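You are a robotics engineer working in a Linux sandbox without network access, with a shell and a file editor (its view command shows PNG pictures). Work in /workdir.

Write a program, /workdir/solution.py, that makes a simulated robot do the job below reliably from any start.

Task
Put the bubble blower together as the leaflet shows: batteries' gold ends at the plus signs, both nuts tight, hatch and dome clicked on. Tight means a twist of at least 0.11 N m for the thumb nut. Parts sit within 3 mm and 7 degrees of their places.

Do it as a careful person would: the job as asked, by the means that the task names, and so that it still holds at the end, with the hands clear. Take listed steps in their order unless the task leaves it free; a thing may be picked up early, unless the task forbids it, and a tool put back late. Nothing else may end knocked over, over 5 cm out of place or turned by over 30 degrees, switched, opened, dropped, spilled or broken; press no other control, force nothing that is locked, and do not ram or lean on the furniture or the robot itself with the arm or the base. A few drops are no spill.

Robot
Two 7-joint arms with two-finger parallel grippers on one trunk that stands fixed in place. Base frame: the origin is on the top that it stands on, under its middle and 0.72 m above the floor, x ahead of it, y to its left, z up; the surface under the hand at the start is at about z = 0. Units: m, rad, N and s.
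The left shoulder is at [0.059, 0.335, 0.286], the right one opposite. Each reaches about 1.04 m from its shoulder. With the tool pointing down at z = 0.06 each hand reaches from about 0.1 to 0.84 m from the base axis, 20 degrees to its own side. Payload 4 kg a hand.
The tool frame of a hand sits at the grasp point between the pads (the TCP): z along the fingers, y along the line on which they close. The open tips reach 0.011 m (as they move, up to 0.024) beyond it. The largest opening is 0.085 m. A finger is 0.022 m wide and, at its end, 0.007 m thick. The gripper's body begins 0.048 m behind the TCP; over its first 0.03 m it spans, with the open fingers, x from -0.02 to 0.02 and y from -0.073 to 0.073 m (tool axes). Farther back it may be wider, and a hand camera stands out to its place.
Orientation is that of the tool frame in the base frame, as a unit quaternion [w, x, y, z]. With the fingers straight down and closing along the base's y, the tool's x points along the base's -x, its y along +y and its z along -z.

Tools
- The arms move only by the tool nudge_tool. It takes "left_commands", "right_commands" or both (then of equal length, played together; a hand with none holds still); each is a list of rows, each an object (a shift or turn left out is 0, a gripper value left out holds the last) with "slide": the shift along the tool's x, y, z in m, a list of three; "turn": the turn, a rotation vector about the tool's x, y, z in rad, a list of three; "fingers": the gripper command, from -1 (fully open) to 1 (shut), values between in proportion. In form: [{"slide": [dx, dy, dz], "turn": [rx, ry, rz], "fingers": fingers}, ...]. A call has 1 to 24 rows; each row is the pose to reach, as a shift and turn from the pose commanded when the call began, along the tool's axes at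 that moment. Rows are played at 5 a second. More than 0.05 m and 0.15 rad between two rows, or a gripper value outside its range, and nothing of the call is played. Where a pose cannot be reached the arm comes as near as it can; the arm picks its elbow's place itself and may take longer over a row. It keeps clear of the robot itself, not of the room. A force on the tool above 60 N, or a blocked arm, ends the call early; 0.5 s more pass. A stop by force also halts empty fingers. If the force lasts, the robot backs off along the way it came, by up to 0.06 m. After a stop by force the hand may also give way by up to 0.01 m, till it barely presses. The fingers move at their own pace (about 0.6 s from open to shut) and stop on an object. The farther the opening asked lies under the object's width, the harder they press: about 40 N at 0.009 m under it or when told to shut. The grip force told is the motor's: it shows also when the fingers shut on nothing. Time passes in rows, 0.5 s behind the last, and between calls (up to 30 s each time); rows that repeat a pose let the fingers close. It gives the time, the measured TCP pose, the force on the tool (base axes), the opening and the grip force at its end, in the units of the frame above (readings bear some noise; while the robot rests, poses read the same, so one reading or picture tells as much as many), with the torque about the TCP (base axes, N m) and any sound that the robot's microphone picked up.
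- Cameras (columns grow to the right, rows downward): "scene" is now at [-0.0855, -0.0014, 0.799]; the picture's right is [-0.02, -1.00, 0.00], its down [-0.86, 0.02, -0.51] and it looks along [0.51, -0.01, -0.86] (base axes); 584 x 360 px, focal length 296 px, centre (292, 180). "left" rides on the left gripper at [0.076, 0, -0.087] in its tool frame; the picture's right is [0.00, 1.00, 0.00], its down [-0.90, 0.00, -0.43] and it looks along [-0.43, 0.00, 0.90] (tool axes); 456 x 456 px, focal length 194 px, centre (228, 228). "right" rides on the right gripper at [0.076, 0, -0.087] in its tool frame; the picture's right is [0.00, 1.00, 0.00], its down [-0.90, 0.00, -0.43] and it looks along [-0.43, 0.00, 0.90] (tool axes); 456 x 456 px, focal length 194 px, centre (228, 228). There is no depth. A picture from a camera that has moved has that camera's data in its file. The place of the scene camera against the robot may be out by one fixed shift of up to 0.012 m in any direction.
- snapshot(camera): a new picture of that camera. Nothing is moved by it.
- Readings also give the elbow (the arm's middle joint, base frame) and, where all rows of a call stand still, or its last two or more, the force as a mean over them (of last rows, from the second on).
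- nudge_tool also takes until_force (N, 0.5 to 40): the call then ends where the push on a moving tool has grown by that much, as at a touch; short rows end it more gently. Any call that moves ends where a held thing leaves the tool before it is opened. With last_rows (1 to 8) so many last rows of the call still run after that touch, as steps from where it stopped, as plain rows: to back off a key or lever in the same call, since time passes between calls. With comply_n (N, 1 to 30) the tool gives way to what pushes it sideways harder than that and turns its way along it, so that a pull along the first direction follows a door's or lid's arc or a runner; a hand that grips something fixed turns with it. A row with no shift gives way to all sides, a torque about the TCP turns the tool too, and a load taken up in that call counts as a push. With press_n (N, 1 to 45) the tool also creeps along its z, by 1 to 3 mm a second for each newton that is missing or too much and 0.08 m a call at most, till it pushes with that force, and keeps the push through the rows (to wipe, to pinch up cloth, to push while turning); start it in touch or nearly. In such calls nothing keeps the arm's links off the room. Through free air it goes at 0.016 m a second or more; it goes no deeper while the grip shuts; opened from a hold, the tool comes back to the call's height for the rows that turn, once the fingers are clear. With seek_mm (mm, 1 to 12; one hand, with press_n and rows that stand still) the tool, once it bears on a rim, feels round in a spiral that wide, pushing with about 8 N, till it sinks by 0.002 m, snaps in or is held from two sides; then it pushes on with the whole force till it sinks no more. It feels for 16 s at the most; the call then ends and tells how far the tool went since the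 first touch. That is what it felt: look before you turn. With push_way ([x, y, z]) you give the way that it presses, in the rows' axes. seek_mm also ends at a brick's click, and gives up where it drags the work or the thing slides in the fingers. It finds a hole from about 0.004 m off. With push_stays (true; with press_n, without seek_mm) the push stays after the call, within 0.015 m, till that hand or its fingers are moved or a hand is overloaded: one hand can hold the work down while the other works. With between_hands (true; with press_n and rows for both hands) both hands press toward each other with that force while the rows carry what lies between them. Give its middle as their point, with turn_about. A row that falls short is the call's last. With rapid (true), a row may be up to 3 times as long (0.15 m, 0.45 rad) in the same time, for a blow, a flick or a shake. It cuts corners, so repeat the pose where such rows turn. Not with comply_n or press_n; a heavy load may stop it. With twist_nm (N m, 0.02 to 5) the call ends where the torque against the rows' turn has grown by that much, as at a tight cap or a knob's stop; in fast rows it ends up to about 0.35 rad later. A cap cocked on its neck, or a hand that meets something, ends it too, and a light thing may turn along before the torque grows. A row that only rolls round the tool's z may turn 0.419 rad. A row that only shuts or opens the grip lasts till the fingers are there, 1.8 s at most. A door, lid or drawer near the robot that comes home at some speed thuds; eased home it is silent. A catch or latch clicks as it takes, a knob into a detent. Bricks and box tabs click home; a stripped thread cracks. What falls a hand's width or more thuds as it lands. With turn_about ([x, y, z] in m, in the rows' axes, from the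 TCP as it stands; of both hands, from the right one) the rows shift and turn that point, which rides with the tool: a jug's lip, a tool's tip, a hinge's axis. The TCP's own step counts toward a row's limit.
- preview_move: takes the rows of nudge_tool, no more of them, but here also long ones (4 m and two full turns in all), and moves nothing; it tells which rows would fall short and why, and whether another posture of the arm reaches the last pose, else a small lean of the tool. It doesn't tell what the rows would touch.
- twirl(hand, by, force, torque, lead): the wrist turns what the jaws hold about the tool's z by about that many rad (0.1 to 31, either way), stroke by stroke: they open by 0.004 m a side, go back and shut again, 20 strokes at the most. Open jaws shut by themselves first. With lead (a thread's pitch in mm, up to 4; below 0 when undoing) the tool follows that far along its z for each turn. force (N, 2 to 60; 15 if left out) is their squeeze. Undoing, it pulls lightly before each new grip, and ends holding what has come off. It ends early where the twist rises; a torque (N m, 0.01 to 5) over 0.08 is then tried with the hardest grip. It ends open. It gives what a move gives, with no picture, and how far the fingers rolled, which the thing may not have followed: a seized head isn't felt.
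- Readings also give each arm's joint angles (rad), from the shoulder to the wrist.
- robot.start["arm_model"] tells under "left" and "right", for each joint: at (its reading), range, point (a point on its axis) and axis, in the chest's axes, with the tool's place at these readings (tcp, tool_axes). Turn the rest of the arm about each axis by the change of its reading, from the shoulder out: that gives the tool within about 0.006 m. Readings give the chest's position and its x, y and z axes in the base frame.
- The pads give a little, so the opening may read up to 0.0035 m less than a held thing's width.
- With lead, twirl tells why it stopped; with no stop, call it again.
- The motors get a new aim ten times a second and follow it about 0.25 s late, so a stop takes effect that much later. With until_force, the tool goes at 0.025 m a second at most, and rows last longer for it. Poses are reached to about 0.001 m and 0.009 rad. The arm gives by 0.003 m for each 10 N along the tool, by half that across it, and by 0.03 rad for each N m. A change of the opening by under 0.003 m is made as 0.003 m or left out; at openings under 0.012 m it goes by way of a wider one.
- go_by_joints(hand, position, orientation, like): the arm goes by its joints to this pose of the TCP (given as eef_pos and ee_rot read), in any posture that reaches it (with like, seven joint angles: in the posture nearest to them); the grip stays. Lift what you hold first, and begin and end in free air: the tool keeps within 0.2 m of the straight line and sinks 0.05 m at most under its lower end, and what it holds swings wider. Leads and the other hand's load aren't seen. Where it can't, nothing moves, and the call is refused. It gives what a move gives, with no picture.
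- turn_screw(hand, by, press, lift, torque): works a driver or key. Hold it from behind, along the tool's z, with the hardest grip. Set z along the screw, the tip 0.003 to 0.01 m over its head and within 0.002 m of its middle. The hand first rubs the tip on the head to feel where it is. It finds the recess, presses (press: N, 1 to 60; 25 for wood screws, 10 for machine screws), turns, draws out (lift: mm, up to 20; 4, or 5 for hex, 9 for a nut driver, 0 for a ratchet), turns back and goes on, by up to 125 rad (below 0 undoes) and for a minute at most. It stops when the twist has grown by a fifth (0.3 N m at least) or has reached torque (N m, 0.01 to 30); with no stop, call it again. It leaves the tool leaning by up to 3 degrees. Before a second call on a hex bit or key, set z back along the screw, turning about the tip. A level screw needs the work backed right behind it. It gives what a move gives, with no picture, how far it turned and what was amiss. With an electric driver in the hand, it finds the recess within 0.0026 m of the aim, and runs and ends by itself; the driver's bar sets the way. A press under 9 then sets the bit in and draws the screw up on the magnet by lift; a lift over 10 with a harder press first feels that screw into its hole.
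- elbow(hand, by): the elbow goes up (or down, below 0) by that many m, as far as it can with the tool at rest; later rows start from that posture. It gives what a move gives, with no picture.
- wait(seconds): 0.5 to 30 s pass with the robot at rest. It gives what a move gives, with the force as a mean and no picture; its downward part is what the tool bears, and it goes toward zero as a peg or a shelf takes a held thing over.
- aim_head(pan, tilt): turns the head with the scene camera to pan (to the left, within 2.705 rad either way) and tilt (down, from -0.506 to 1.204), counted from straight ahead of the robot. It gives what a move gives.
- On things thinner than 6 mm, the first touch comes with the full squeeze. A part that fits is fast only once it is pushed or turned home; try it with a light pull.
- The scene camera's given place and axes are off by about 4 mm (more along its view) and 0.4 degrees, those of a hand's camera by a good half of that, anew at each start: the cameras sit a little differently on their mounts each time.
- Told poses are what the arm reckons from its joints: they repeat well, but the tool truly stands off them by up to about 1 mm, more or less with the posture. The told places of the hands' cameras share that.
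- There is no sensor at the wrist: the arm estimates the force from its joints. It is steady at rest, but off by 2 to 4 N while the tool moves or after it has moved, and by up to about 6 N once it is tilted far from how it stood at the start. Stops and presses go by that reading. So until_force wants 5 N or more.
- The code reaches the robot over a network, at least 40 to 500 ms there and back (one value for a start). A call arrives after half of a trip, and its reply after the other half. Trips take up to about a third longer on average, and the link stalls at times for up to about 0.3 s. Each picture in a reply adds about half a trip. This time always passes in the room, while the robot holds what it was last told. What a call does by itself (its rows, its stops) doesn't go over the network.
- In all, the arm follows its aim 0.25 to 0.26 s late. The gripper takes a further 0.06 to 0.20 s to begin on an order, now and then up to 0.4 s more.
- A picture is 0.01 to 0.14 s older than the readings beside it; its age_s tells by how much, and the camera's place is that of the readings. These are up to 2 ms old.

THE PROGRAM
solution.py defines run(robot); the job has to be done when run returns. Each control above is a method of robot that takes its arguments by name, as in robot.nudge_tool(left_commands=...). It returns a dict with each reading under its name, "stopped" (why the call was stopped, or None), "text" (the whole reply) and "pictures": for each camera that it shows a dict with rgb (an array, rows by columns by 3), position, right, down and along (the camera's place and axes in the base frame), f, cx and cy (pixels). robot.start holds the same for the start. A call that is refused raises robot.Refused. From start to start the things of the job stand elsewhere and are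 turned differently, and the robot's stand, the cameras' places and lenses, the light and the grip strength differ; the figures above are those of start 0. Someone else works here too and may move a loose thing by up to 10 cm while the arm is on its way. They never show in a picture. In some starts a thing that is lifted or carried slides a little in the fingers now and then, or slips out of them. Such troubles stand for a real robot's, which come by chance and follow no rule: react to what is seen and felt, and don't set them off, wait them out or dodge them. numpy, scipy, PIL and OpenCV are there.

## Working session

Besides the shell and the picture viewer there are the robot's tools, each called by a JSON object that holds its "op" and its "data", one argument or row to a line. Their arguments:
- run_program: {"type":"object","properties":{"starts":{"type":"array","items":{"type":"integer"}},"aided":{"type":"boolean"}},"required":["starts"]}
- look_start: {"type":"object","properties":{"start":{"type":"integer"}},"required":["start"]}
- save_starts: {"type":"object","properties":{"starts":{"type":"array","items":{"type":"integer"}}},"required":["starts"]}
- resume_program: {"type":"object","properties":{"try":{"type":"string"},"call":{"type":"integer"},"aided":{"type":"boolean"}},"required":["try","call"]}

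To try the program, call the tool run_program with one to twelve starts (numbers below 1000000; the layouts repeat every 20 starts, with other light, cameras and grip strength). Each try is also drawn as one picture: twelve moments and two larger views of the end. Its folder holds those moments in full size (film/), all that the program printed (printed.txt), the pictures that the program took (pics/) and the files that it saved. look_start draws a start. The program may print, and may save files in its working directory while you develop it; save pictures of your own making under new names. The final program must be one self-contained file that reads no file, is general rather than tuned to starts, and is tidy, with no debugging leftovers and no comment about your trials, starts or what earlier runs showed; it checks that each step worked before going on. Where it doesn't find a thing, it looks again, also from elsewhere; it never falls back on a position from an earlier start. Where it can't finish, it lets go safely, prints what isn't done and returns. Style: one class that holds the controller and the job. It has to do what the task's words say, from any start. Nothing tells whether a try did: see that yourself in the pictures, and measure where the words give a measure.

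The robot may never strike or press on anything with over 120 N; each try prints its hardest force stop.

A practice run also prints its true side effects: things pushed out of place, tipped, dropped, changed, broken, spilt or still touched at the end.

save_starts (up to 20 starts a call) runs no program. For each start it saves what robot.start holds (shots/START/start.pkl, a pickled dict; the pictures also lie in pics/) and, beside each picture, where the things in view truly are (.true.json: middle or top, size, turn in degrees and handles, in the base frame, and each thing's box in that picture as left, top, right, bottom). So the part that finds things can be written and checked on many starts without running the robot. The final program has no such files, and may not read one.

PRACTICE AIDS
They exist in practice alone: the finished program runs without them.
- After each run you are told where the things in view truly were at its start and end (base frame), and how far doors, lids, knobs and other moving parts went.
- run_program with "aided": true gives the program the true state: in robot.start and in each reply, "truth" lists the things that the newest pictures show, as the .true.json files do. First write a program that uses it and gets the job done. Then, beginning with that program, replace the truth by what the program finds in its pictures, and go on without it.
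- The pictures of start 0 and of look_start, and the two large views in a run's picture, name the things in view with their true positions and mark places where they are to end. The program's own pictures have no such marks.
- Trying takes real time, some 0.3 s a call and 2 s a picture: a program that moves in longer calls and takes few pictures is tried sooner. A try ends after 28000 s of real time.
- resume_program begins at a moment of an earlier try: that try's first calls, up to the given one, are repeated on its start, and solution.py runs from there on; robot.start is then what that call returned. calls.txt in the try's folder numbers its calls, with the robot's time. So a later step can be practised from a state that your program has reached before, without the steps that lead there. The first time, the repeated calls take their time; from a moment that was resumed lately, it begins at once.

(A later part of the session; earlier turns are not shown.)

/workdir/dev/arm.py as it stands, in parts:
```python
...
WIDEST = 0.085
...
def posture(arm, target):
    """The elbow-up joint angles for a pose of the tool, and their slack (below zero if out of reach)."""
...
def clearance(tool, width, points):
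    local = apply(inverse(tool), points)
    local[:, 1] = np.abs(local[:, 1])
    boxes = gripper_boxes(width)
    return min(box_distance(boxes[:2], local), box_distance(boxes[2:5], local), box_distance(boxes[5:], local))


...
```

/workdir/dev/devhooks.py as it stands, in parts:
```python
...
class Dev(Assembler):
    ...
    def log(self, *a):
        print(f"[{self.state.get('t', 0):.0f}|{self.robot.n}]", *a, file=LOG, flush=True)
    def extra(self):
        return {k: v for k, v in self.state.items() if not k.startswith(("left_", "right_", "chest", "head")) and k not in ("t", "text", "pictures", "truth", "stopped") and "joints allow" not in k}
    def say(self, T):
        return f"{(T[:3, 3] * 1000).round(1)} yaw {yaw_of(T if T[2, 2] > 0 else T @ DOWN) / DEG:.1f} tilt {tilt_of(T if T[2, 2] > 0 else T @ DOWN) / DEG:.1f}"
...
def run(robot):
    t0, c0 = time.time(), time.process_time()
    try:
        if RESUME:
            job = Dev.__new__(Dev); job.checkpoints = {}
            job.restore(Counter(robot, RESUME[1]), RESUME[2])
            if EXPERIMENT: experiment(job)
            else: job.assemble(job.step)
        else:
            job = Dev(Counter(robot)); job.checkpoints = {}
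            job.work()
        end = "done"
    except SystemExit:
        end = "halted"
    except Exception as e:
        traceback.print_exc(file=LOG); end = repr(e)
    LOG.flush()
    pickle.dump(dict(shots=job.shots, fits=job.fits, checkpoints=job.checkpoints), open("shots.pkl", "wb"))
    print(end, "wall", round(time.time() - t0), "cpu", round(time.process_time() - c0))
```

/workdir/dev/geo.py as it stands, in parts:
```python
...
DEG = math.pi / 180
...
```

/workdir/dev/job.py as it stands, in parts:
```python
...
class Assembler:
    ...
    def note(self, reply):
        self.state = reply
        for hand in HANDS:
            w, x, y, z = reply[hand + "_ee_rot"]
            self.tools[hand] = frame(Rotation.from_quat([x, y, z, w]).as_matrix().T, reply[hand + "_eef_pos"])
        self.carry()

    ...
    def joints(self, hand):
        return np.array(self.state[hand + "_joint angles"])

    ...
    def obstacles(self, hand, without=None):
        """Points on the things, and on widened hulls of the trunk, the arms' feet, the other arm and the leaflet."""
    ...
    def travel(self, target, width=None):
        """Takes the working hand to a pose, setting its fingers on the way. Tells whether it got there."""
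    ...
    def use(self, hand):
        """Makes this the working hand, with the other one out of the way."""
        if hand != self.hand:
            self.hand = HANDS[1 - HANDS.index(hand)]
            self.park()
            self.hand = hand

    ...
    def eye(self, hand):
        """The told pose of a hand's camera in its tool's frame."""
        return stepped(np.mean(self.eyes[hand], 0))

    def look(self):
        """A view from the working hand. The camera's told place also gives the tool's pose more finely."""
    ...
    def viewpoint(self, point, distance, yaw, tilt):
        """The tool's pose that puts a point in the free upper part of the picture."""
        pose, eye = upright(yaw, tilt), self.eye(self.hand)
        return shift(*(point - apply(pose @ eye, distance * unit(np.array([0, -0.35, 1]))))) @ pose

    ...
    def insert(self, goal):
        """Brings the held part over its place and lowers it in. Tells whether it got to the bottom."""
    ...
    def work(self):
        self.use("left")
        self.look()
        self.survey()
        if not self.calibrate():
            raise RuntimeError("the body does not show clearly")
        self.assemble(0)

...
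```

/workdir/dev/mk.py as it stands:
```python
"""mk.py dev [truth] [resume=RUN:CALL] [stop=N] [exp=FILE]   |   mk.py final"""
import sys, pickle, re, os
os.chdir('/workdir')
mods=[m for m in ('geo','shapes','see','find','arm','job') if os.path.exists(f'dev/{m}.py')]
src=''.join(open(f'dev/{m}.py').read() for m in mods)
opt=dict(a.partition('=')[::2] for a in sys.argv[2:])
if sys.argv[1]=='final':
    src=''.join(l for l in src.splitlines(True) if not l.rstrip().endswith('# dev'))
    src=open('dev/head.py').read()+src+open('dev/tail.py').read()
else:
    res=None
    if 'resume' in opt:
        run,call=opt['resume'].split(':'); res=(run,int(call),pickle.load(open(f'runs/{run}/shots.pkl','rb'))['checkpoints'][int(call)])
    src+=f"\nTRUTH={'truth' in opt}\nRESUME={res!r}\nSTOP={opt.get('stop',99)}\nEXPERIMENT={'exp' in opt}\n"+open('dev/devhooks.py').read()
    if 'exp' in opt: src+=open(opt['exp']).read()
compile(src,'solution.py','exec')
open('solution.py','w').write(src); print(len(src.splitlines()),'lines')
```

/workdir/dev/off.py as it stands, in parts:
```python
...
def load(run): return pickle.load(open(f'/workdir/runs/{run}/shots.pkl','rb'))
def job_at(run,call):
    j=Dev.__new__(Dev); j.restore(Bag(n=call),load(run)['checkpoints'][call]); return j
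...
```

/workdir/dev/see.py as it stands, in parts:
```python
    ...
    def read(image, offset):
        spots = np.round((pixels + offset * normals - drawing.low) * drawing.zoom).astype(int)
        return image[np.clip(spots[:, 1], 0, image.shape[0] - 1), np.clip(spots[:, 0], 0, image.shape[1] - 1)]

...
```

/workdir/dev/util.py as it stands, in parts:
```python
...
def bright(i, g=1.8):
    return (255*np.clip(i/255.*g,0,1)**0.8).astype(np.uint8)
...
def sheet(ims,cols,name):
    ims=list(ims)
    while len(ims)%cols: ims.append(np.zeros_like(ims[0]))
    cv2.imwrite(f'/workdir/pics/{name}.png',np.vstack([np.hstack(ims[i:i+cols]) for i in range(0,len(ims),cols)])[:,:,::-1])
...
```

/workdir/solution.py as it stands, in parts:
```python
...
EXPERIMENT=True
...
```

{"op": "resume_program", "data": {
  "try": "015_start20",
  "call": 299,
  "aided": true
}}

```text
start 20: the program ran to its end; ended at 669 s after 28 calls; force stops 0; side effects: none; picture: runs/021_start20/film.png
truly, at the start (base frame, m): bubble blower body middle [0.576, 0.087, 0.029], turned 63.0 degrees; toy motor middle [0.478, -0.115, 0.014], turned 110.0 degrees; soap pump middle [0.201, 0.012, 0.02], turned -149.0 degrees; toy speaker middle [0.231, 0.184, 0.011], turned 149.0 degrees; soap tank middle [0.348, 0.182, 0.014], turned -130.0 degrees; toy trigger middle [0.135, 0.047, 0.019], turned -38.0 degrees; large gear middle [0.403, 0.073, 0.015], turned 32.0 degrees; small gear middle [0.175, 0.204, 0.009], turned 33.0 degrees; bubble blower cover middle [0.866, 0.098, 0.026], turned 153.0 degrees; fan wheel middle [0.26, 0.014, 0.015], turned 17.0 degrees; bubble nozzle middle [0.09, -0.099, 0.02], turned -24.0 degrees; battery middle [0.84, -0.086, 0.013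], turned 180.0 degrees; toy switch middle [0.081, 0.09, 0.019], turned 156.0 degrees; battery middle [0.755, -0.086, 0.013], turned 180.0 degrees; thumb nut middle [0.403, -0.123, 0.014], turned -29.0 degrees; thumb nut middle [0.287, -0.119, 0.014], turned -48.0 degrees
truly, at the end (base frame, m): bubble blower body middle [0.584, 0.078, 0.029], turned 56.0 degrees; bubble blower cover middle [0.578, 0.069, 0.042], turned 56.0 degrees; battery middle [0.586, -0.005, 0.025], turned 146.0 degrees; battery middle [0.572, -0.026, 0.025], turned -33.0 degrees; thumb nut middle [0.475, 0.03, 0.05], turned -13.0 degrees; thumb nut middle [0.287, -0.119, 0.014], turned -48.0 degrees; battery hatch middle [0.172, -0.063, 0.016], turned -32.0 degrees; gold dome middle [0.59, -0.161, 0.014], turned -145.0 degrees; work board middle [0.52, -0.03, 0.004], turned 180.0 degrees; bubble blower leaflet middle [0.52, -0.305, 0.133], turned 180.0 degrees
done wall 665 cpu 2
```

```bash
cd /workdir && cat runs/021_start20/log.txt | cut -c1-800 | grep -v "bubble blower body" | tail -50
```

```text
[450|299] CHECKPOINT 13 nut
[450|299] == nut ('left', 1.5, True, '[ 403. -123.   34.] yaw 151.0 tilt 0.0')
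[450|299] elbow [-2.47 -0.94 -2.23  1.42 -1.06  1.46 -0.68] True
[454|301] untwist [-2.66 -0.64 -2.51  0.95 -0.73  1.82 -1.15]
[466|304]    look nut #0 [ 403.2 -122.8    5.8] yaw -28.6 tilt 0.1 0.84
[469|307]    near nut #1 [ 403.1 -122.9    5.6] yaw -28.8 tilt 0.1 0.83
[470|309]    held nut #2 [ 402.9 -122.1    5.6] yaw -28.7 tilt 0.1 0.78
[470|309] width 0.0267 0.0267 34.5 in hand [-0.8  0.5  0.7] yaw -0.2 tilt 0.3
[474|312]    load nut #3 [444.6  24.8  66.1] yaw 3.4 tilt 0.1 0.76 0.25
[474|312]    body body #3 [576.9  87.4   6. ] yaw 63.4 tilt 0.1 0.77 [-0.1  0.2  0. ] yaw -0.1 tilt 0.0
[476|314]    load nut #4 [473.5  26.   55.7] yaw 3.2 tilt 0.2 0.79 0.22
[476|314]    body body #4 [576.9  87.5   6. ] yaw 63.6 tilt 0.1 0.8 [ 0.1  0.  -0. ] yaw 0.2 tilt 0.0
[478|315] stopped stopped in row 5 (left hand): the force on the tool changed by as much as was asked; the commanded pose now lies on the row's line, as far along as the tool got
[478|316] insert [0. 0.] [ 0.3 -0.2  5.9] yaw 0.2 tilt 0.3 [1.2, 1.6, 1.4] tool [ 0.43  0.25 -5.85]
[478|316]    load nut #5 [474.1  25.7  47.4] yaw 3.6 tilt 0.3 0.77 0.08
[542|317] twirl {'fingers rolled': 16.755, 'strokes': 6} None [474.8  28.5  73.5] yaw -56.1 tilt 0.5 [-0.5, -0.2, 0.6] [0.24, -0.11, -0.17] 0.0409
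[542|317] TEXT head pan, tilt: [0.106, 1.026]
fingers rolled: 16.755
strokes: 6 ||| t: 542.2

[542|318]    body body #6 [579.3  88.6   6. ] yaw 61.5 tilt 0.1 0.78 [ 2.1 -1.6  0.1] yaw -2.0 tilt 0.0
[614|319] twirl {'fingers rolled': 15.708, 'strokes': 6} None [475.5  29.9  71.7] yaw -56.1 tilt 0.3 [-0.4, 0.6, 0.8] [0.08, -0.1, -0.16] 0.0409
[614|319] TEXT head pan, tilt: [0.106, 1.026]
fingers rolled: 15.708
strokes: 6 ||| t: 614.3

[614|320]    body body #7 [581.8  88.4   5.9] yaw 61.0 tilt 0.1 0.81 [ 1.  -2.2 -0.1] yaw -0.5 tilt 0.0
[654|321] twirl {'fingers rolled': 5.166, 'strokes': 4} the twist at the wrist rose to the torque asked for [474.9  30.6  71. ] yaw 49.4 tilt 0.7 [-0.7, 0.2, 0.1] [0.08, -0.04, -0.22] 0.0403
[654|321] TEXT head pan, tilt: [0.106, 1.026]
fingers rolled: 5.166
strokes: 4
stopped: the twist at the wrist rose to the torque asked for ||| t: 653.7

[654|322]    body body #8 [581.1  88.3   5.8] yaw 60.8 tilt 0.1 0.77 [-0.4  0.5 -0.1] yaw -0.2 tilt 0.0
[666|323] twirl {'fingers rolled': 0.035, 'strokes': 2} the twist at the wrist rose to the torque asked for [474.5  30.1  71. ] yaw 47.1 tilt 0.8 [1.3, 1.5, -1.0] [-0.21, 0.2, -0.16] 0.0403
[666|323] TEXT head pan, tilt: [0.106, 1.026]
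fingers rolled: 0.035
strokes: 2
stopped: the twist at the wrist rose to the torque asked for ||| t: 665.8

[666|324]    body body #9 [580.5  86.1   6.1] yaw 60.9 tilt 0.2 0.44 [-2.2 -0.5  0.3] yaw 0.1 tilt 0.0
[669|327]    body body #10 [581.4  84.8   6.2] yaw 60.6 tilt 0.2 0.5 [-0.6 -1.5  0.1] yaw -0.3 tilt 0.0
[669|327]    seated nut #10 [474.1  30.3  43.3] yaw -2.0 tilt 0.7 0.74 [-1.2  1.7  1.4] yaw -2.6 tilt 0.9 [([-101.7, 63.5, 44.0], -69, 0), ([-330.4, 136.1, 8.0], -104, 0)]
```

```bash
cd /workdir && tail -14 runs/021_start20/calls.txt | cut -c1-200; sed -i "s/pickle.load(open(f'runs\/{run}\/shots.pkl','rb'))\['checkpoints'\]\[int(call)\])/max((k,v) for k,v in pickle.load(open(f'runs\/{run}\/shots.pkl','rb'))['checkpoints'].items() if k<=int(call))[1])/" dev/mk.py; grep -n checkpoints dev/mk.py
cat > /tmp/e3.py <<'EOF'

def experiment(job):
    self = job
    self.hand = "left"
    self.note(self.robot.wait(seconds=0.5))
    def tell():
        view = self.look()
        self.log([(t["centre"], t["yaw"]) for t in self.last_truth if ("nut" in t["name"] and t["centre"][2] > 0.03) or "body" in t["name"]])
    tell()
    for by, torque in ((-1, 0.06), (-1, 0.09), (-1, 0.11), (-1, 0.13), (-1, 0.16), (2, 0.13), (1, 0.16), (1, 0.2), (1, 0.25), (1, 0.3), (1, 0.4)):
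        self.note(self.robot.twirl(hand=self.hand, by=by, force=15, torque=torque, lead=1.0 if by > 0 else -1.0))
        self.log("twirl", by, torque, self.extra(), self.state["stopped"], self.say(self.tool), self.state[self.hand + "_contact_force"], self.state[self.hand + "_moment"], self.width)
        tell()
EOF
python dev/mk.py dev truth resume=021_start20:321 exp=/tmp/e3.py
```

```text
314 476.0 s snapshot
315 478.2 s nudge_tool
316 478.4 s snapshot
317 542.2 s twirl
318 542.4 s snapshot
319 614.3 s twirl
320 614.5 s snapshot
321 653.7 s twirl
322 653.9 s snapshot
323 665.8 s twirl
324 666.0 s snapshot
325 667.5 s nudge_tool
326 669.0 s nudge_tool
327 669.2 s snapshot
13:        run,call=opt['resume'].split(':'); res=(run,int(call),max((k,v) for k,v in pickle.load(open(f'runs/{run}/shots.pkl','rb'))['checkpoints'].items() if k<=int(call))[1])
1304 lines
```

{"op": "resume_program", "data": {
  "try": "021_start20",
  "call": 321,
  "aided": true
}}

```text
start 20: the program ran to its end; ended at 790 s after 24 calls; force stops 0; side effects: none; picture: runs/022_start20/film.png
truly, at the start (base frame, m): bubble blower body middle [0.576, 0.087, 0.029], turned 63.0 degrees; toy motor middle [0.478, -0.115, 0.014], turned 110.0 degrees; soap pump middle [0.201, 0.012, 0.02], turned -149.0 degrees; toy speaker middle [0.231, 0.184, 0.011], turned 149.0 degrees; soap tank middle [0.348, 0.182, 0.014], turned -130.0 degrees; toy trigger middle [0.135, 0.047, 0.019], turned -38.0 degrees; large gear middle [0.403, 0.073, 0.015], turned 32.0 degrees; small gear middle [0.175, 0.204, 0.009], turned 33.0 degrees; bubble blower cover middle [0.866, 0.098, 0.026], turned 153.0 degrees; fan wheel middle [0.26, 0.014, 0.015], turned 17.0 degrees; bubble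 nozzle middle [0.09, -0.099, 0.02], turned -24.0 degrees; battery middle [0.84, -0.086, 0.013], turned 180.0 degrees; toy switch middle [0.081, 0.09, 0.019], turned 156.0 degrees; battery middle [0.755, -0.086, 0.013], turned 180.0 degrees; thumb nut middle [0.403, -0.123, 0.014], turned -29.0 degrees; thumb nut middle [0.287, -0.119, 0.014], turned -48.0 degrees
truly, at the end (base frame, m): bubble blower body middle [0.356, 0.05, 0.029], turned -156.0 degrees; toy trigger middle [0.39, 0.064, 0.023], turned -153.0 degrees; bubble blower cover middle [0.365, 0.054, 0.042], turned -156.0 degrees; bubble nozzle middle [0.277, -0.035, 0.024], turned -156.0 degrees; battery middle [0.4, 0.121, 0.025], turned -66.0 degrees; battery middle [0.423, 0.132, 0.025], turned 114.0 degrees; thumb nut middle [0.474, 0.03, 0.05], turned 119.0 degrees; thumb nut middle [0.287, -0.119, 0.014], turned -48.0 degrees; battery hatch middle [0.172, -0.063, 0.016], turned -32.0 degrees; gold dome middle [0.568, -0.19, 0.014], turned -117.0 degrees; work board middle [0.52, -0.03, 0.004], turned 180.0 degrees; bubble blower leaflet middle [0.52, -0.305, 0.133], turned 180.0 degrees
done wall 487 cpu 1
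```

```bash
cd /workdir && cat runs/022_start20/log.txt | cut -c1-260
```

```text
[655|323] [([0.581, 0.086, 0.029], 60.0), ([0.475, 0.031, 0.05], -9.0)]
[667|324] twirl -1 0.06 {'fingers rolled': 0.0, 'strokes': 2} the twist at the wrist rose to the torque asked for [474.7  30.6  71. ] yaw 49.2 tilt 0.7 [0.9, 0.1, 1.0] [0.23, 0.04, -0.25] 0.0397
[667|325] [([0.581, 0.086, 0.029], 61.0), ([0.475, 0.031, 0.05], -8.0)]
[679|326] twirl -1 0.09 {'fingers rolled': -0.017, 'strokes': 2} the twist at the wrist rose to the torque asked for [474.1  30.5  70.8] yaw 50.9 tilt 0.7 [1.9, -0.1, -0.3] [0.2, 0.39, 0.1] 0.0397
[679|327] [([0.581, 0.086, 0.029], 60.0), ([0.474, 0.031, 0.05], -5.0)]
[691|328] twirl -1 0.11 {'fingers rolled': -0.035, 'strokes': 2} the twist at the wrist rose to the torque asked for [473.8  30.6  70.8] yaw 53.1 tilt 0.7 [1.0, 0.3, -0.3] [0.18, 0.13, -0.05] 0.0397
[691|329] [([0.581, 0.085, 0.029], 60.0), ([0.474, 0.031, 0.05], -2.0)]
[698|330] twirl -1 0.13 {'fingers rolled': -0.995, 'strokes': 1} None [474.3  30.6  70.9] yaw 110.4 tilt 0.6 [-0.8, 1.0, -0.5] [0.15, -0.08, -0.04] 0.0403
[698|331] [([0.58, 0.085, 0.029], 60.0), ([0.474, 0.031, 0.051], 55.0)]
[705|332] twirl -1 0.16 {'fingers rolled': -0.995, 'strokes': 1} None [474.1  30.8  71.1] yaw 167.6 tilt 0.5 [0.0, -0.1, -0.1] [0.21, 0.07, -0.16] 0.0403
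[705|333] [([0.58, 0.085, 0.029], 60.0), ([0.473, 0.031, 0.051], 112.0)]
[721|334] twirl 2 0.13 {'fingers rolled': 1.466, 'strokes': 3} the twist at the wrist rose to the torque asked for [473.7  31.   70.8] yaw 51.4 tilt 0.6 [-0.3, 0.8, -0.2] [0.04, 0.01, -0.08] 0.0403
[721|335] [([0.581, 0.085, 0.029], 60.0), ([0.474, 0.032, 0.05], -5.0)]
[732|336] twirl 1 0.16 {'fingers rolled': 0.035, 'strokes': 2} the twist at the wrist rose to the torque asked for [473.4  31.   70.5] yaw 47.9 tilt 0.5 [-0.8, 0.7, 1.1] [-0.07, -0.09, -0.09] 0.0403
[732|337] [([0.578, 0.088, 0.029], 62.0), ([0.473, 0.031, 0.05], -11.0)]
[749|338] twirl 1 0.2 {'fingers rolled': 0.995, 'strokes': 2} None [473.7  32.2  70.9] yaw -21.0 tilt 0.5 [0.9, 1.7, 2.1] [-0.19, 0.12, -0.14] 0.0397
[749|339] [([0.579, -0.024, 0.029], 5.0), ([0.474, 0.032, 0.05], -78.0)]
[769|340] twirl 1 0.25 {'fingers rolled': 0.995, 'strokes': 2} None [473.1  31.9  71.2] yaw 3.8 tilt 0.6 [-1.2, 0.3, -0.5] [0.14, -0.19, -0.05] 0.04
[769|341] [([0.491, -0.086, 0.029], -49.0), ([0.475, 0.032, 0.05], -133.0)]
[776|342] twirl 1 0.3 {'fingers rolled': 0.995, 'strokes': 1} None [473.5  31.1  71. ] yaw -53.2 tilt 0.5 [2.1, 0.5, -0.4] [0.12, 0.16, -0.22] 0.0409
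[776|343] [([0.392, -0.056, 0.029], -101.0), ([0.475, 0.03, 0.05], 175.0)]
[789|344] twirl 1 0.4 {'fingers rolled': 0.995, 'strokes': 1} None [472.8  31.2  71.4] yaw -49.6 tilt 0.5 [1.7, 1.3, 1.6] [-0.04, 0.34, -0.14] 0.0403
[789|345] [([0.356, 0.05, 0.029], -156.0), ([0.474, 0.03, 0.05], 119.0)]
```

```bash
cd /workdir && for r in runs/0{09,10,11,12,13,14,15,16,17,18,19}_*; do [ -f $r/log.txt ] && echo "$r carries $(grep -c '  held ' $r/log.txt) slips $(grep -c 'left the tool' $r/log.txt)"; grep -B2 -A3 'left the tool' $r/log.txt 2>/dev/null | cut -c1-210; done
```

```text
runs/011_start20 carries 13 slips 0
runs/011_start21 carries 12 slips 2
[83|67]    held motor #28 [ 300.3 -158.4    4.4] yaw 29.9 tilt 0.5 0.74
[83|67] width 0.0201 0.02 34.5 in hand [1.  0.3 1. ] yaw 0.2 tilt 0.5
[91|70] stopped stopped in row 13 (left hand): the held thing left the tool; the commanded pose is now the measured one
[110|88] == motor ('left', 3.0, True, '[565.8 -36.   51.8] yaw 27.0 tilt 0.0')
[113|90]    look motor #38 [566.3 -35.1  18.7] yaw -151.4 tilt 0.4 0.73
[116|93]    near motor #39 [566.4 -35.   20. ] yaw -151.5 tilt 0.7 0.6
--
[265|217]    held small gear #91 [172.1 195.7  -0.4] yaw -40.7 tilt 0.2 0.66
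[265|217] width 0.0116 0.012 34.7 in hand [0.9 0.7 0.2] yaw 0.1 tilt 0.3
[269|219] stopped stopped in row 8 (right hand): the held thing left the tool; the commanded pose is now the measured one
[286|230] elbow 0.001 False
[288|231] no route [0.541 0.228 0.171]
[294|237] == small gear ('right', 3.5, True, '[269. 141.  38.] yaw 176.0 tilt 0.0')
runs/011_start28 carries 5 slips 1
[65|40]    held switch #17 [ 82.7 161.1   0. ] yaw 131.0 tilt 0.1 0.63
[65|40] width 0.012 0.012 39.7 in hand [ 1.   0.1 -0.1] yaw -0.4 tilt 0.2
[68|42] stopped stopped in row 4 (right hand): the held thing left the tool; the commanded pose is now the measured one
[91|53] elbow 0.02 False
[94|54] no route [0.54  0.229 0.171]
[100|60] == switch ('right', 1.8, False, '[136.7 236.8  38.1] yaw 121.0 tilt 12.0')
runs/014_start20 carries 10 slips 2
[404|269]    held battery #9 [839.4 -87.5   4.8] yaw -179.8 tilt 0.2 0.79
[404|269] width 0.0136 0.014 34.6 in hand [-1.   0.2  0.5] yaw -0.4 tilt 0.2
[408|271] stopped stopped in row 10 (right hand): the held thing left the tool; the commanded pose is now the measured one
[424|280] elbow [ 1.    0.84  1.05  1.4  -0.73  1.32 -1.5 ] True
[428|283] elbow [ 0.81  0.86  0.28  0.98 -0.22  1.33 -2.14] False
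[430|284] no route [0.54  0.227 0.171]
--
[447|296]    held battery #19 [664.1 -51.3   5. ] yaw -43.7 tilt 0.1 0.78
[447|296] width 0.0139 0.014 34.6 in hand [-1.8 -0.3 -1.3] yaw 0.3 tilt 0.3
[449|298] stopped stopped in row 1 (right hand): the held thing left the tool; the commanded pose is now the measured one
[458|303] elbow [ 0.43  1.15 -0.69  0.61  0.92  1.06  2.52] True
[474|309] elbow [ 1.    0.83  1.03  1.4  -0.71  1.31 -1.51] True
[478|312] elbow [ 0.89  0.88  0.49  0.98 -0.38  1.36 -2.05] False
runs/015_start20 carries 9 slips 0
runs/016_start20 carries 2 slips 0
runs/017_start20 carries 1 slips 0
runs/018_start20 carries 1 slips 0
runs/019_start20 carries 2 slips 0
```

```bash
cd /workdir && python - <<'EOF'
import json,glob
for s in range(20):
    f=glob.glob(f'shots/{s}/pics/*scene*.true.json')[0]
    T=json.load(open(f))
    T=T if isinstance(T,list) else T.get('things',T)
    out=[]
    for t in T:
        if any(k in t['name'] for k in ('body','cover','board')): out.append((t['name'][-5:],t.get('centre',t.get('middle')),t.get('yaw'),t.get('tilt'),t.get('foot_top_z')))
    print(s,out)
EOF
```

```text
0 [(' body', [0.576, 0.087, 0.029], 63.0, 0, [0.006, 0.052]), ('cover', [0.866, 0.098, 0.026], 153.0, 0, [0.006, 0.046])]
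1 [(' body', [0.512, 0.046, 0.029], -180.0, 0, [0.006, 0.052]), ('cover', [0.837, 0.1, 0.026], -147.0, 0, [0.006, 0.046])]
2 [(' body', [0.512, 0.046, 0.029], 180.0, 0, [0.006, 0.052]), ('cover', [0.81, 0.078, 0.026], -88.0, 0, [0.006, 0.046])]
3 [(' body', [0.547, 0.102, 0.029], 97.0, 0, [0.006, 0.052]), ('cover', [0.849, 0.134, 0.026], 138.0, 0, [0.006, 0.046])]
4 [(' body', [0.563, 0.091, 0.029], -89.0, 0, [0.006, 0.052]), ('cover', [0.837, 0.064, 0.026], 104.0, 0, [0.006, 0.046])]
5 [(' body', [0.512, 0.046, 0.029], -180.0, 0, [0.006, 0.052]), ('cover', [0.778, 0.074, 0.026], -68.0, 0, [0.006, 0.046])]
6 [(' body', [0.512, 0.046, 0.029], -180.0, 0, [0.006, 0.052]), ('cover', [0.81, 0.081, 0.026], 159.0, 0, [0.006, 0.046])]
7 [(' body', [0.512, 0.046, 0.029], -180.0, 0, [0.006, 0.052]), ('cover', [0.811, 0.068, 0.026], 103.0, 0, [0.006, 0.046])]
8 [(' body', [0.512, 0.046, 0.029], 180.0, 0, [0.006, 0.052]), ('cover', [0.793, 0.046, 0.026], 180.0, 0, [0.006, 0.046])]
9 [(' body', [0.512, 0.046, 0.029], 180.0, 0, [0.006, 0.052]), ('cover', [0.861, 0.111, 0.026], 162.0, 0, [0.006, 0.046])]
10 [(' body', [0.512, 0.046, 0.029], 180.0, 0, [0.006, 0.052]), ('cover', [0.781, 0.09, 0.026], -165.0, 0, [0.006, 0.046])]
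11 [(' body', [0.552, 0.13, 0.029], 104.0, 0, [0.006, 0.052]), ('cover', [0.828, 0.092, 0.026], 68.0, 0, [0.006, 0.046])]
12 [(' body', [0.512, 0.046, 0.029], 180.0, 0, [0.006, 0.052]), ('cover', [0.792, 0.072, 0.026], -9.0, 0, [0.006, 0.046])]
13 [(' body', [0.512, 0.046, 0.029], -180.0, 0, [0.006, 0.052]), ('cover', [0.837, 0.05, 0.026], 2.0, 0, [0.006, 0.046])]
14 [(' body', [0.544, 0.095, 0.029], -75.0, 0, [0.006, 0.052]), ('cover', [0.848, 0.137, 0.026], 152.0, 0, [0.006, 0.046])]
15 [(' body', [0.57, 0.062, 0.029], 110.0, 0, [0.006, 0.052]), ('cover', [0.844, 0.097, 0.026], -179.0, 0, [0.006, 0.046])]
16 [(' body', [0.535, 0.066, 0.029], 99.0, 0, [0.006, 0.052]), ('cover', [0.793, 0.046, 0.026], 180.0, 0, [0.006, 0.046])]
17 [(' body', [0.512, 0.046, 0.029], 180.0, 0, [0.006, 0.052]), ('cover', [0.868, 0.061, 0.026], 88.0, 0, [0.006, 0.046])]
18 [(' body', [0.56, 0.102, 0.029], 103.0, 0, [0.006, 0.052]), ('cover', [0.81, 0.097, 0.026], -108.0, 0, [0.006, 0.046])]
19 [(' body', [0.517, 0.071, 0.029], -75.0, 0, [0.006, 0.052]), ('cover', [0.825, 0.098, 0.026], 45.0, 0, [0.006, 0.046])]
```

```bash
cd /workdir && cat dev/util.py; ls shots/11/pics; python - <<'EOF'
import sys; sys.path.insert(0,'dev')
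from util import *
import cv2,glob
ims=[]
for s in (11,3,18,4,14,1):
    im=cv2.imread(glob.glob(f'shots/{s}/pics/*scene.png')[0])[...,::-1]
    im=cv2.resize(bright(im[20:320,160:440].astype('float32'),1.5),None,fx=1.9,fy=1.9,interpolation=cv2.INTER_CUBIC).copy(); cv2.putText(im,str(s),(3,14),0,0.5,(255,0,0),1); ims.append(im)
sheet(ims,3,'lay')
EOF
```

```text
import pickle, numpy as np, cv2
def bright(i, g=1.8):
    return (255*np.clip(i/255.*g,0,1)**0.8).astype(np.uint8)
def proj(p, X):
    d=np.asarray(X,float)-p['position']; z=d@p['along']
    return np.stack([p['cx']+p['f']*(d@p['right'])/z, p['cy']+p['f']*(d@p['down'])/z],-1)
def crop(img,c,r,size=340,interp=cv2.INTER_LANCZOS4):
    k=size/(2*r)
    M=np.array([[k,0,size/2-k*c[0]],[0,k,size/2-k*c[1]]])
    return cv2.warpAffine(img,M,(size,size),flags=interp)
def sheet(ims,cols,name):
    ims=list(ims)
    while len(ims)%cols: ims.append(np.zeros_like(ims[0]))
    cv2.imwrite(f'/workdir/pics/{name}.png',np.vstack([np.hstack(ims[i:i+cols]) for i in range(0,len(ims),cols)])[:,:,::-1])
def Rzz(a):
    c,s=np.cos(a),np.sin(a); return np.array([[c,-s,0],[s,c,0],[0,0,1.]])
def ortho(p, R, t, z, box, k, img=None):
    """box=(x0,x1,y0,y1) mm in object frame, k px/mm, z mm. Returns image, valid"""
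    x0,x1,y0,y1=box
    xs=x0+(np.arange(int((x1-x0)*k))+.5)/k; ys=y1-(np.arange(int((y1-y0)*k))+.5)/k
    X=np.stack([*np.meshgrid(xs,ys),np.full((len(ys),len(xs)),z)],-1)/1000
    uv=proj(p,X@R.T+t).astype(np.float32)-0.5
    im=cv2.remap(p['rgb'] if img is None else img,uv[...,0],uv[...,1],cv2.INTER_CUBIC)
    ok=(uv[...,0]>1)&(uv[...,0]<454)&(uv[...,1]>1)&(uv[...,1]<255)
    return im,ok,uv
def grid(im,box,k,step=10):
    x0,x1,y0,y1=box; im=im.copy(); o=im.copy()
    for x in range(int(np.ceil(x0/step))*step,int(x1)+1,step):
        u=int(round((x-x0)*k)); cv2.line(o,(u,0),(u,im.shape[0]),(255,255,0),1); cv2.putText(im,str(x),(u+1,12),0,0.38,(255,0,0),1)
    for y in range(int(np.ceil(y0/step))*step,int(y1)+1,step):
        v=int(round((y1-y)*k)); cv2.line(o,(0,v),(im.shape[1],v),(255,255,0),1); cv2.putText(im,str(y),(1,v-2),0,0.38,(255,0,0),1)
    return (0.75*im+0.25*o).astype(np.uint8)
000_left.json
000_left.png
000_left.true.json
000_right.json
000_right.png
000_right.true.json
000_scene.json
000_scene.png
000_scene.true.json
```

View /workdir/pics/lay.png

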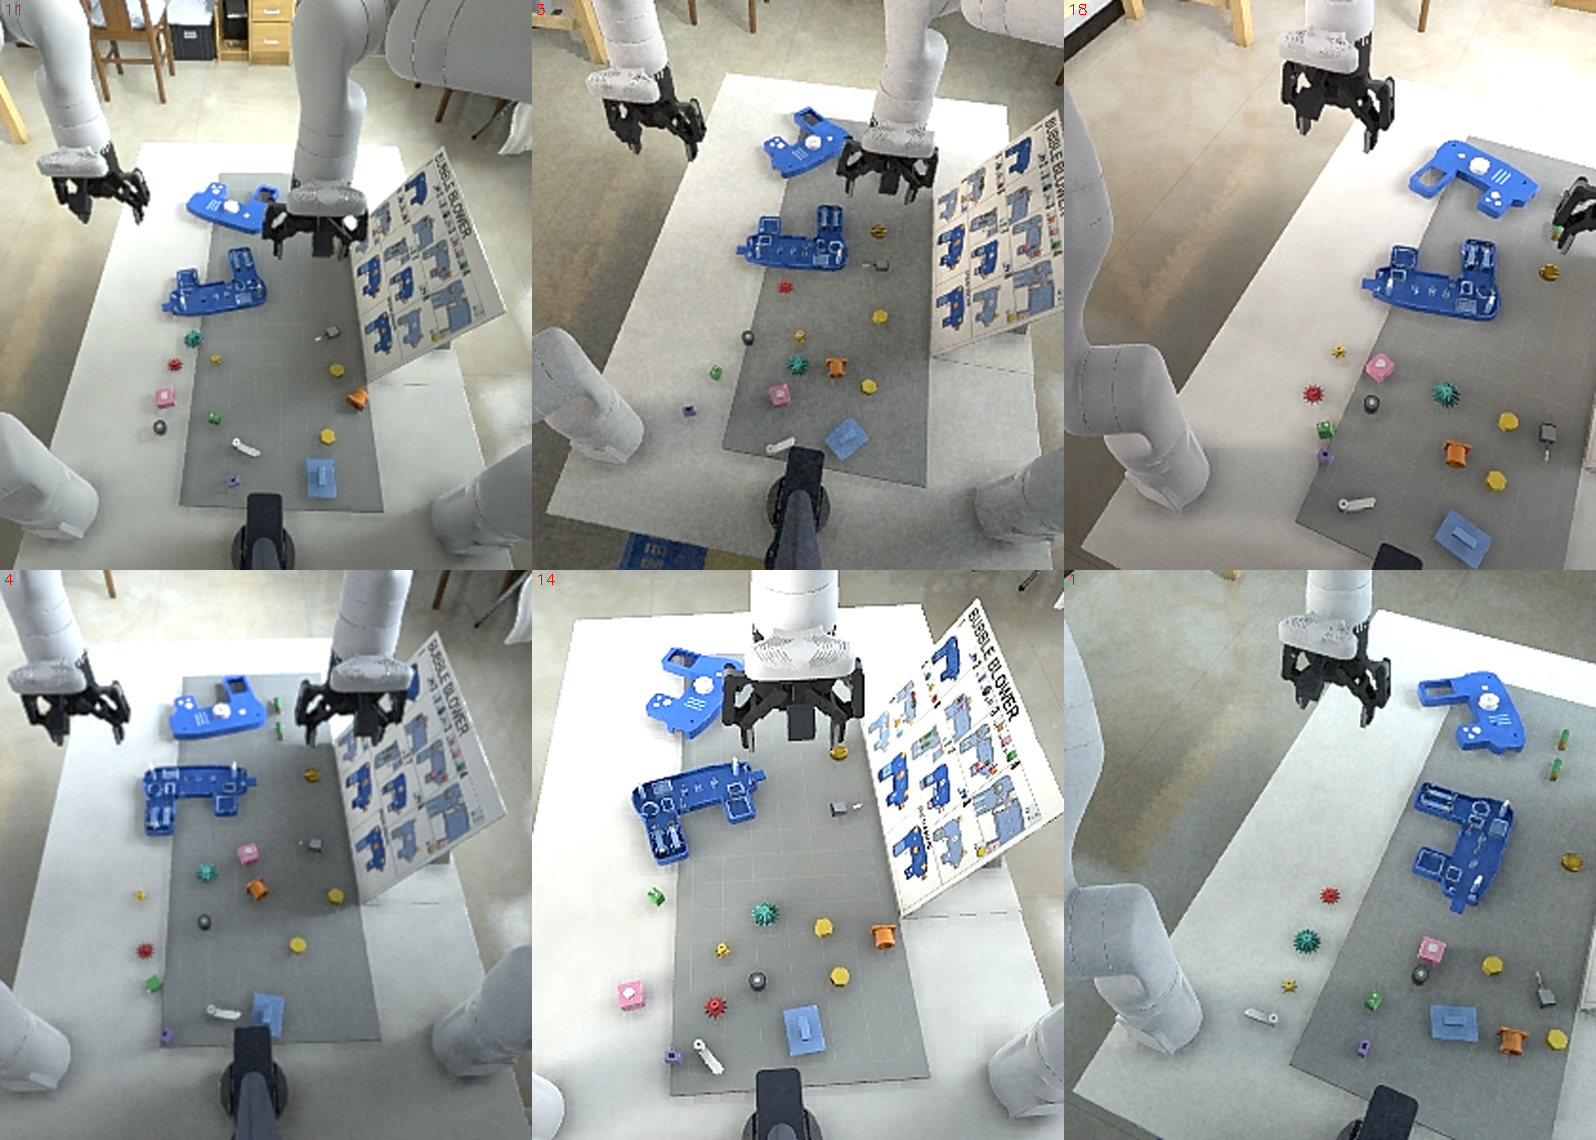

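```bash
cd /workdir && cat > /tmp/s1.py <<'EOF'
exec(open('/workdir/dev/off.py').read())
j=job_at('015_start20',299)
for hand,s in (('right',-1),('left',1)):
  j.hand=hand; arm=j.arms[hand]
  for x,y,yaw,tilt,d in [(0.14,0.12,0,-20,.27),(0.25,0.12,0,-10,.27),(0.38,0.12,0,0,.27),(0.52,0.12,0,5,.27),(0.67,0.1,0,20,.27),(0.84,0.08,0,35,.29),(0.84,-0.05,0,32,.27),(0.66,-0.07,0,15,.27),(0.5,-0.07,0,0,.27),(0.35,-0.07,0,-10,.27),(0.2,-0.07,0,-25,.27)]:
    T=j.viewpoint(np.array([x,y,0.]),d,yaw*DEG,tilt*DEG)
    q,f=posture(arm,T)
    print(hand,x,y,tilt,T[:3,3].round(2),'cam',(T@j.eye(hand))[:3,3].round(2),q.round(2),round(f,2),round(clearance(T,0.085,j.obstacles(hand)),3))
EOF
python /tmp/s1.py; python - <<'EOF'
import json,glob
for s in range(20):
    T=json.load(open(glob.glob(f'/workdir/shots/{s}/pics/*scene*.true.json')[0]))
    T=T if isinstance(T,list) else T.get('things',T)
    print(s,[(t['name'][4:],t['centre'],t['tilt']) for t in T if t['tilt']>1 or 'trigger' in t['name']])
EOF
```

```text
right 0.14 0.12 -20 [0.25 0.12 0.15] cam [0.2  0.12 0.26] [ 0.93  0.7  -0.12  1.43 -0.24  1.21  2.22] 0.83 -0.023
right 0.25 0.12 -10 [0.33 0.12 0.17] cam [0.27 0.12 0.27] [ 0.92  0.69 -0.05  1.32 -0.12  1.23  2.22] 0.81 -0.023
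right 0.38 0.12 0 [0.43 0.12 0.18] cam [0.35 0.12 0.27] [ 0.89  0.74  0.01  1.17 -0.01  1.23  2.26] 0.79 -0.023
right 0.52 0.12 5 [0.55 0.12 0.18] cam [0.47 0.12 0.26] [0.78 0.92 0.04 0.8  0.03 1.35 2.38] 0.6 -0.024
right 0.67 0.1 20 [0.65 0.1  0.19] cam [0.55 0.1  0.24] [0.76 0.94 0.11 0.82 0.15 1.12 2.39] 0.62 -0.024
right 0.84 0.08 35 [0.76 0.08 0.19] cam [0.65 0.08 0.22] [0.73 1.01 0.19 0.77 0.26 0.89 2.36] 0.57 -0.017
right 0.84 -0.05 32 [ 0.78 -0.05  0.18] cam [ 0.67 -0.05  0.21] [0.52 0.9  0.14 1.02 0.19 0.73 2.57] 0.49 0.03
right 0.66 -0.07 15 [ 0.66 -0.07  0.19] cam [ 0.56 -0.07  0.25] [0.49 0.74 0.06 1.19 0.09 0.98 2.65] 0.41 0.03
right 0.5 -0.07 0 [ 0.55 -0.07  0.18] cam [ 0.47 -0.07  0.27] [ 0.49  0.67  0.01  1.3  -0.01  1.16  2.66] 0.4 0.03
right 0.35 -0.07 -10 [ 0.43 -0.07  0.17] cam [ 0.37 -0.07  0.27] [ 0.53  0.57 -0.04  1.55 -0.08  1.17  2.62] 0.44 0.03
right 0.2 -0.07 -25 [ 0.32 -0.07  0.14] cam [ 0.29 -0.07  0.26] [ 0.52  0.6  -0.1   1.71 -0.2   1.21  2.63] 0.42 0.03
left 0.14 0.12 -20 [0.25 0.12 0.16] cam [0.2  0.12 0.26] [ 0.53  0.36 -0.11  2.05 -0.2   1.02  2.62] 0.43 0.03
left 0.25 0.12 -10 [0.33 0.12 0.17] cam [0.27 0.12 0.27] [ 0.53  0.35 -0.06  1.93 -0.09  1.01  2.61] 0.45 0.03
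left 0.38 0.12 0 [0.43 0.12 0.18] cam [0.35 0.12 0.27] [ 0.52  0.4  -0.    1.78  0.    0.96  2.62] 0.43 0.03
left 0.52 0.12 5 [0.55 0.12 0.19] cam [0.47 0.12 0.26] [0.44 0.58 0.02 1.47 0.03 1.01 2.71] 0.35 0.03
left 0.67 0.1 20 [0.65 0.1  0.19] cam [0.55 0.1  0.24] [0.49 0.65 0.09 1.39 0.13 0.79 2.64] 0.42 0.03
left 0.84 0.08 35 [0.76 0.08 0.19] cam [0.65 0.08 0.22] [0.54 0.79 0.18 1.25 0.23 0.57 2.54] 0.52 0.03
left 0.84 -0.05 32 [ 0.78 -0.05  0.18] cam [ 0.67 -0.05  0.21] [0.64 1.05 0.16 0.7  0.2  0.94 2.46] 0.5 0.03
left 0.66 -0.07 15 [ 0.66 -0.07  0.19] cam [ 0.56 -0.07  0.25] [0.68 0.95 0.08 0.76 0.1  1.22 2.47] 0.56 0.03
left 0.5 -0.07 0 [ 0.55 -0.07  0.18] cam [ 0.47 -0.07  0.27] [ 0.69  0.87  0.02  0.91 -0.01  1.36  2.46] 0.59 0.03
left 0.35 -0.07 -10 [ 0.43 -0.07  0.17] cam [ 0.37 -0.07  0.27] [ 0.74  0.76 -0.04  1.2  -0.1   1.32  2.4 ] 0.65 0.03
left 0.2 -0.07 -25 [ 0.32 -0.07  0.15] cam [ 0.29 -0.07  0.26] [ 0.74  0.77 -0.11  1.36 -0.25  1.33  2.41] 0.64 0.03
0 [('trigger', [0.135, 0.047, 0.019], 0), ('ery', [0.84, -0.086, 0.013], 9), ('ery', [0.755, -0.086, 0.013], 9)]
1 [('trigger', [0.114, 0.208, 0.013], 0), ('ery', [0.84, -0.086, 0.013], 9), ('ery', [0.755, -0.086, 0.013], 9)]
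2 [('trigger', [0.111, 0.12, 0.019], 0), ('ery', [0.84, -0.086, 0.013], 9), ('ery', [0.755, -0.086, 0.013], 9)]
3 [('trigger', [0.09, 0.044, 0.019], 0), ('ery', [0.84, -0.086, 0.013], 9), ('ery', [0.755, -0.086, 0.013], 9)]
4 [(' pump', [0.171, 0.163, 0.008], 90), ('trigger', [0.116, 0.044, 0.019], 0), ('ery', [0.84, -0.086, 0.013], 9), ('ery', [0.755, -0.086, 0.013], 9)]
5 [('trigger', [0.127, 0.039, 0.019], 0), ('ery', [0.84, -0.086, 0.013], 9), ('ery', [0.755, -0.086, 0.013], 9)]
6 [('trigger', [0.127, 0.039, 0.019], 0), ('ery', [0.84, -0.086, 0.013], 9), ('ery', [0.755, -0.086, 0.013], 9)]
7 [(' pump', [0.265, 0.157, 0.016], 27), ('trigger', [0.126, 0.054, 0.019], 0), ('e gear', [0.341, 0.15, 0.013], 18), ('ery', [0.84, -0.086, 0.013], 9), ('switch', [0.119, 0.162, 0.006], 90), ('ery', [0.755, -0.086, 0.013], 9)]
8 [('trigger', [0.099, 0.101, 0.019], 0), ('ery', [0.84, -0.086, 0.013], 9), ('ery', [0.755, -0.086, 0.013], 9)]
9 [('speaker', [0.222, 0.164, 0.012], 90), ('trigger', [0.127, 0.039, 0.019], 0), ('ery', [0.84, -0.086, 0.013], 9), ('ery', [0.755, -0.086, 0.013], 9)]
10 [('trigger', [0.132, 0.064, 0.019], 0), ('ery', [0.84, -0.086, 0.013], 9), ('ery', [0.755, -0.086, 0.013], 9)]
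11 [('trigger', [0.165, 0.033, 0.019], 0), ('wheel', [0.399, 0.157, 0.012], 10), ('ery', [0.84, -0.086, 0.013], 9), ('ery', [0.755, -0.086, 0.013], 9)]
12 [('trigger', [0.132, 0.185, 0.013], 0), ('ery', [0.84, -0.086, 0.013], 9), ('ery', [0.755, -0.086, 0.013], 9)]
13 [('trigger', [0.127, 0.039, 0.019], 0), ('ery', [0.84, -0.086, 0.013], 9), ('ery', [0.755, -0.086, 0.013], 9)]
14 [('trigger', [0.113, 0.092, 0.019], 0), ('ery', [0.84, -0.086, 0.013], 9), ('ery', [0.755, -0.086, 0.013], 9)]
15 [('trigger', [0.15, 0.127, 0.019], 0), ('ery', [0.84, -0.086, 0.013], 9), ('ery', [0.755, -0.086, 0.013], 9)]
16 [('trigger', [0.088, 0.027, 0.019], 0), ('ery', [0.84, -0.086, 0.013], 9), ('ery', [0.755, -0.086, 0.013], 9)]
17 [('trigger', [0.133, 0.039, 0.019], 0), ('ery', [0.84, -0.086, 0.013], 9), ('ery', [0.755, -0.086, 0.013], 9)]
18 [(' pump', [0.206, 0.159, 0.016], 16), ('trigger', [0.124, 0.073, 0.019], 0), ('ery', [0.84, -0.086, 0.013], 9), ('ery', [0.755, -0.086, 0.013], 9)]
19 [('trigger', [0.108, 0.108, 0.019], 0), ('ery', [0.84, -0.086, 0.013], 9), ('ery', [0.755, -0.086, 0.013], 9)]
```

```bash
cd /workdir && python - <<'EOF'
s=open('dev/devhooks.py').read()
s=s.replace("            job.work()\n","            experiment(job) if EXPERIMENT else job.work()\n")
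open('dev/devhooks.py','w').write(s)
EOF
cat > /tmp/e4.py <<'EOF'

def experiment(job):
    self = job
    self.use("right")
    self.look()
    for x, y, tilt in [(0.52, -0.07, 0), (0.68, -0.07, 15), (0.84, -0.05, 32), (0.84, 0.12, 38), (0.67, 0.13, 22), (0.52, 0.15, 8), (0.36, 0.15, 0), (0.19, 0.15, -15), (0.19, -0.07, -22), (0.36, -0.07, -10)]:
        if self.travel(self.viewpoint(np.array([x, y, 0.0]), 0.27, 0, tilt * DEG), WIDEST):
            self.look()
            self.log(x, y, self.joints("right").round(2))
EOF
python dev/mk.py dev truth exp=/tmp/e4.py
```

```text
1300 lines
```

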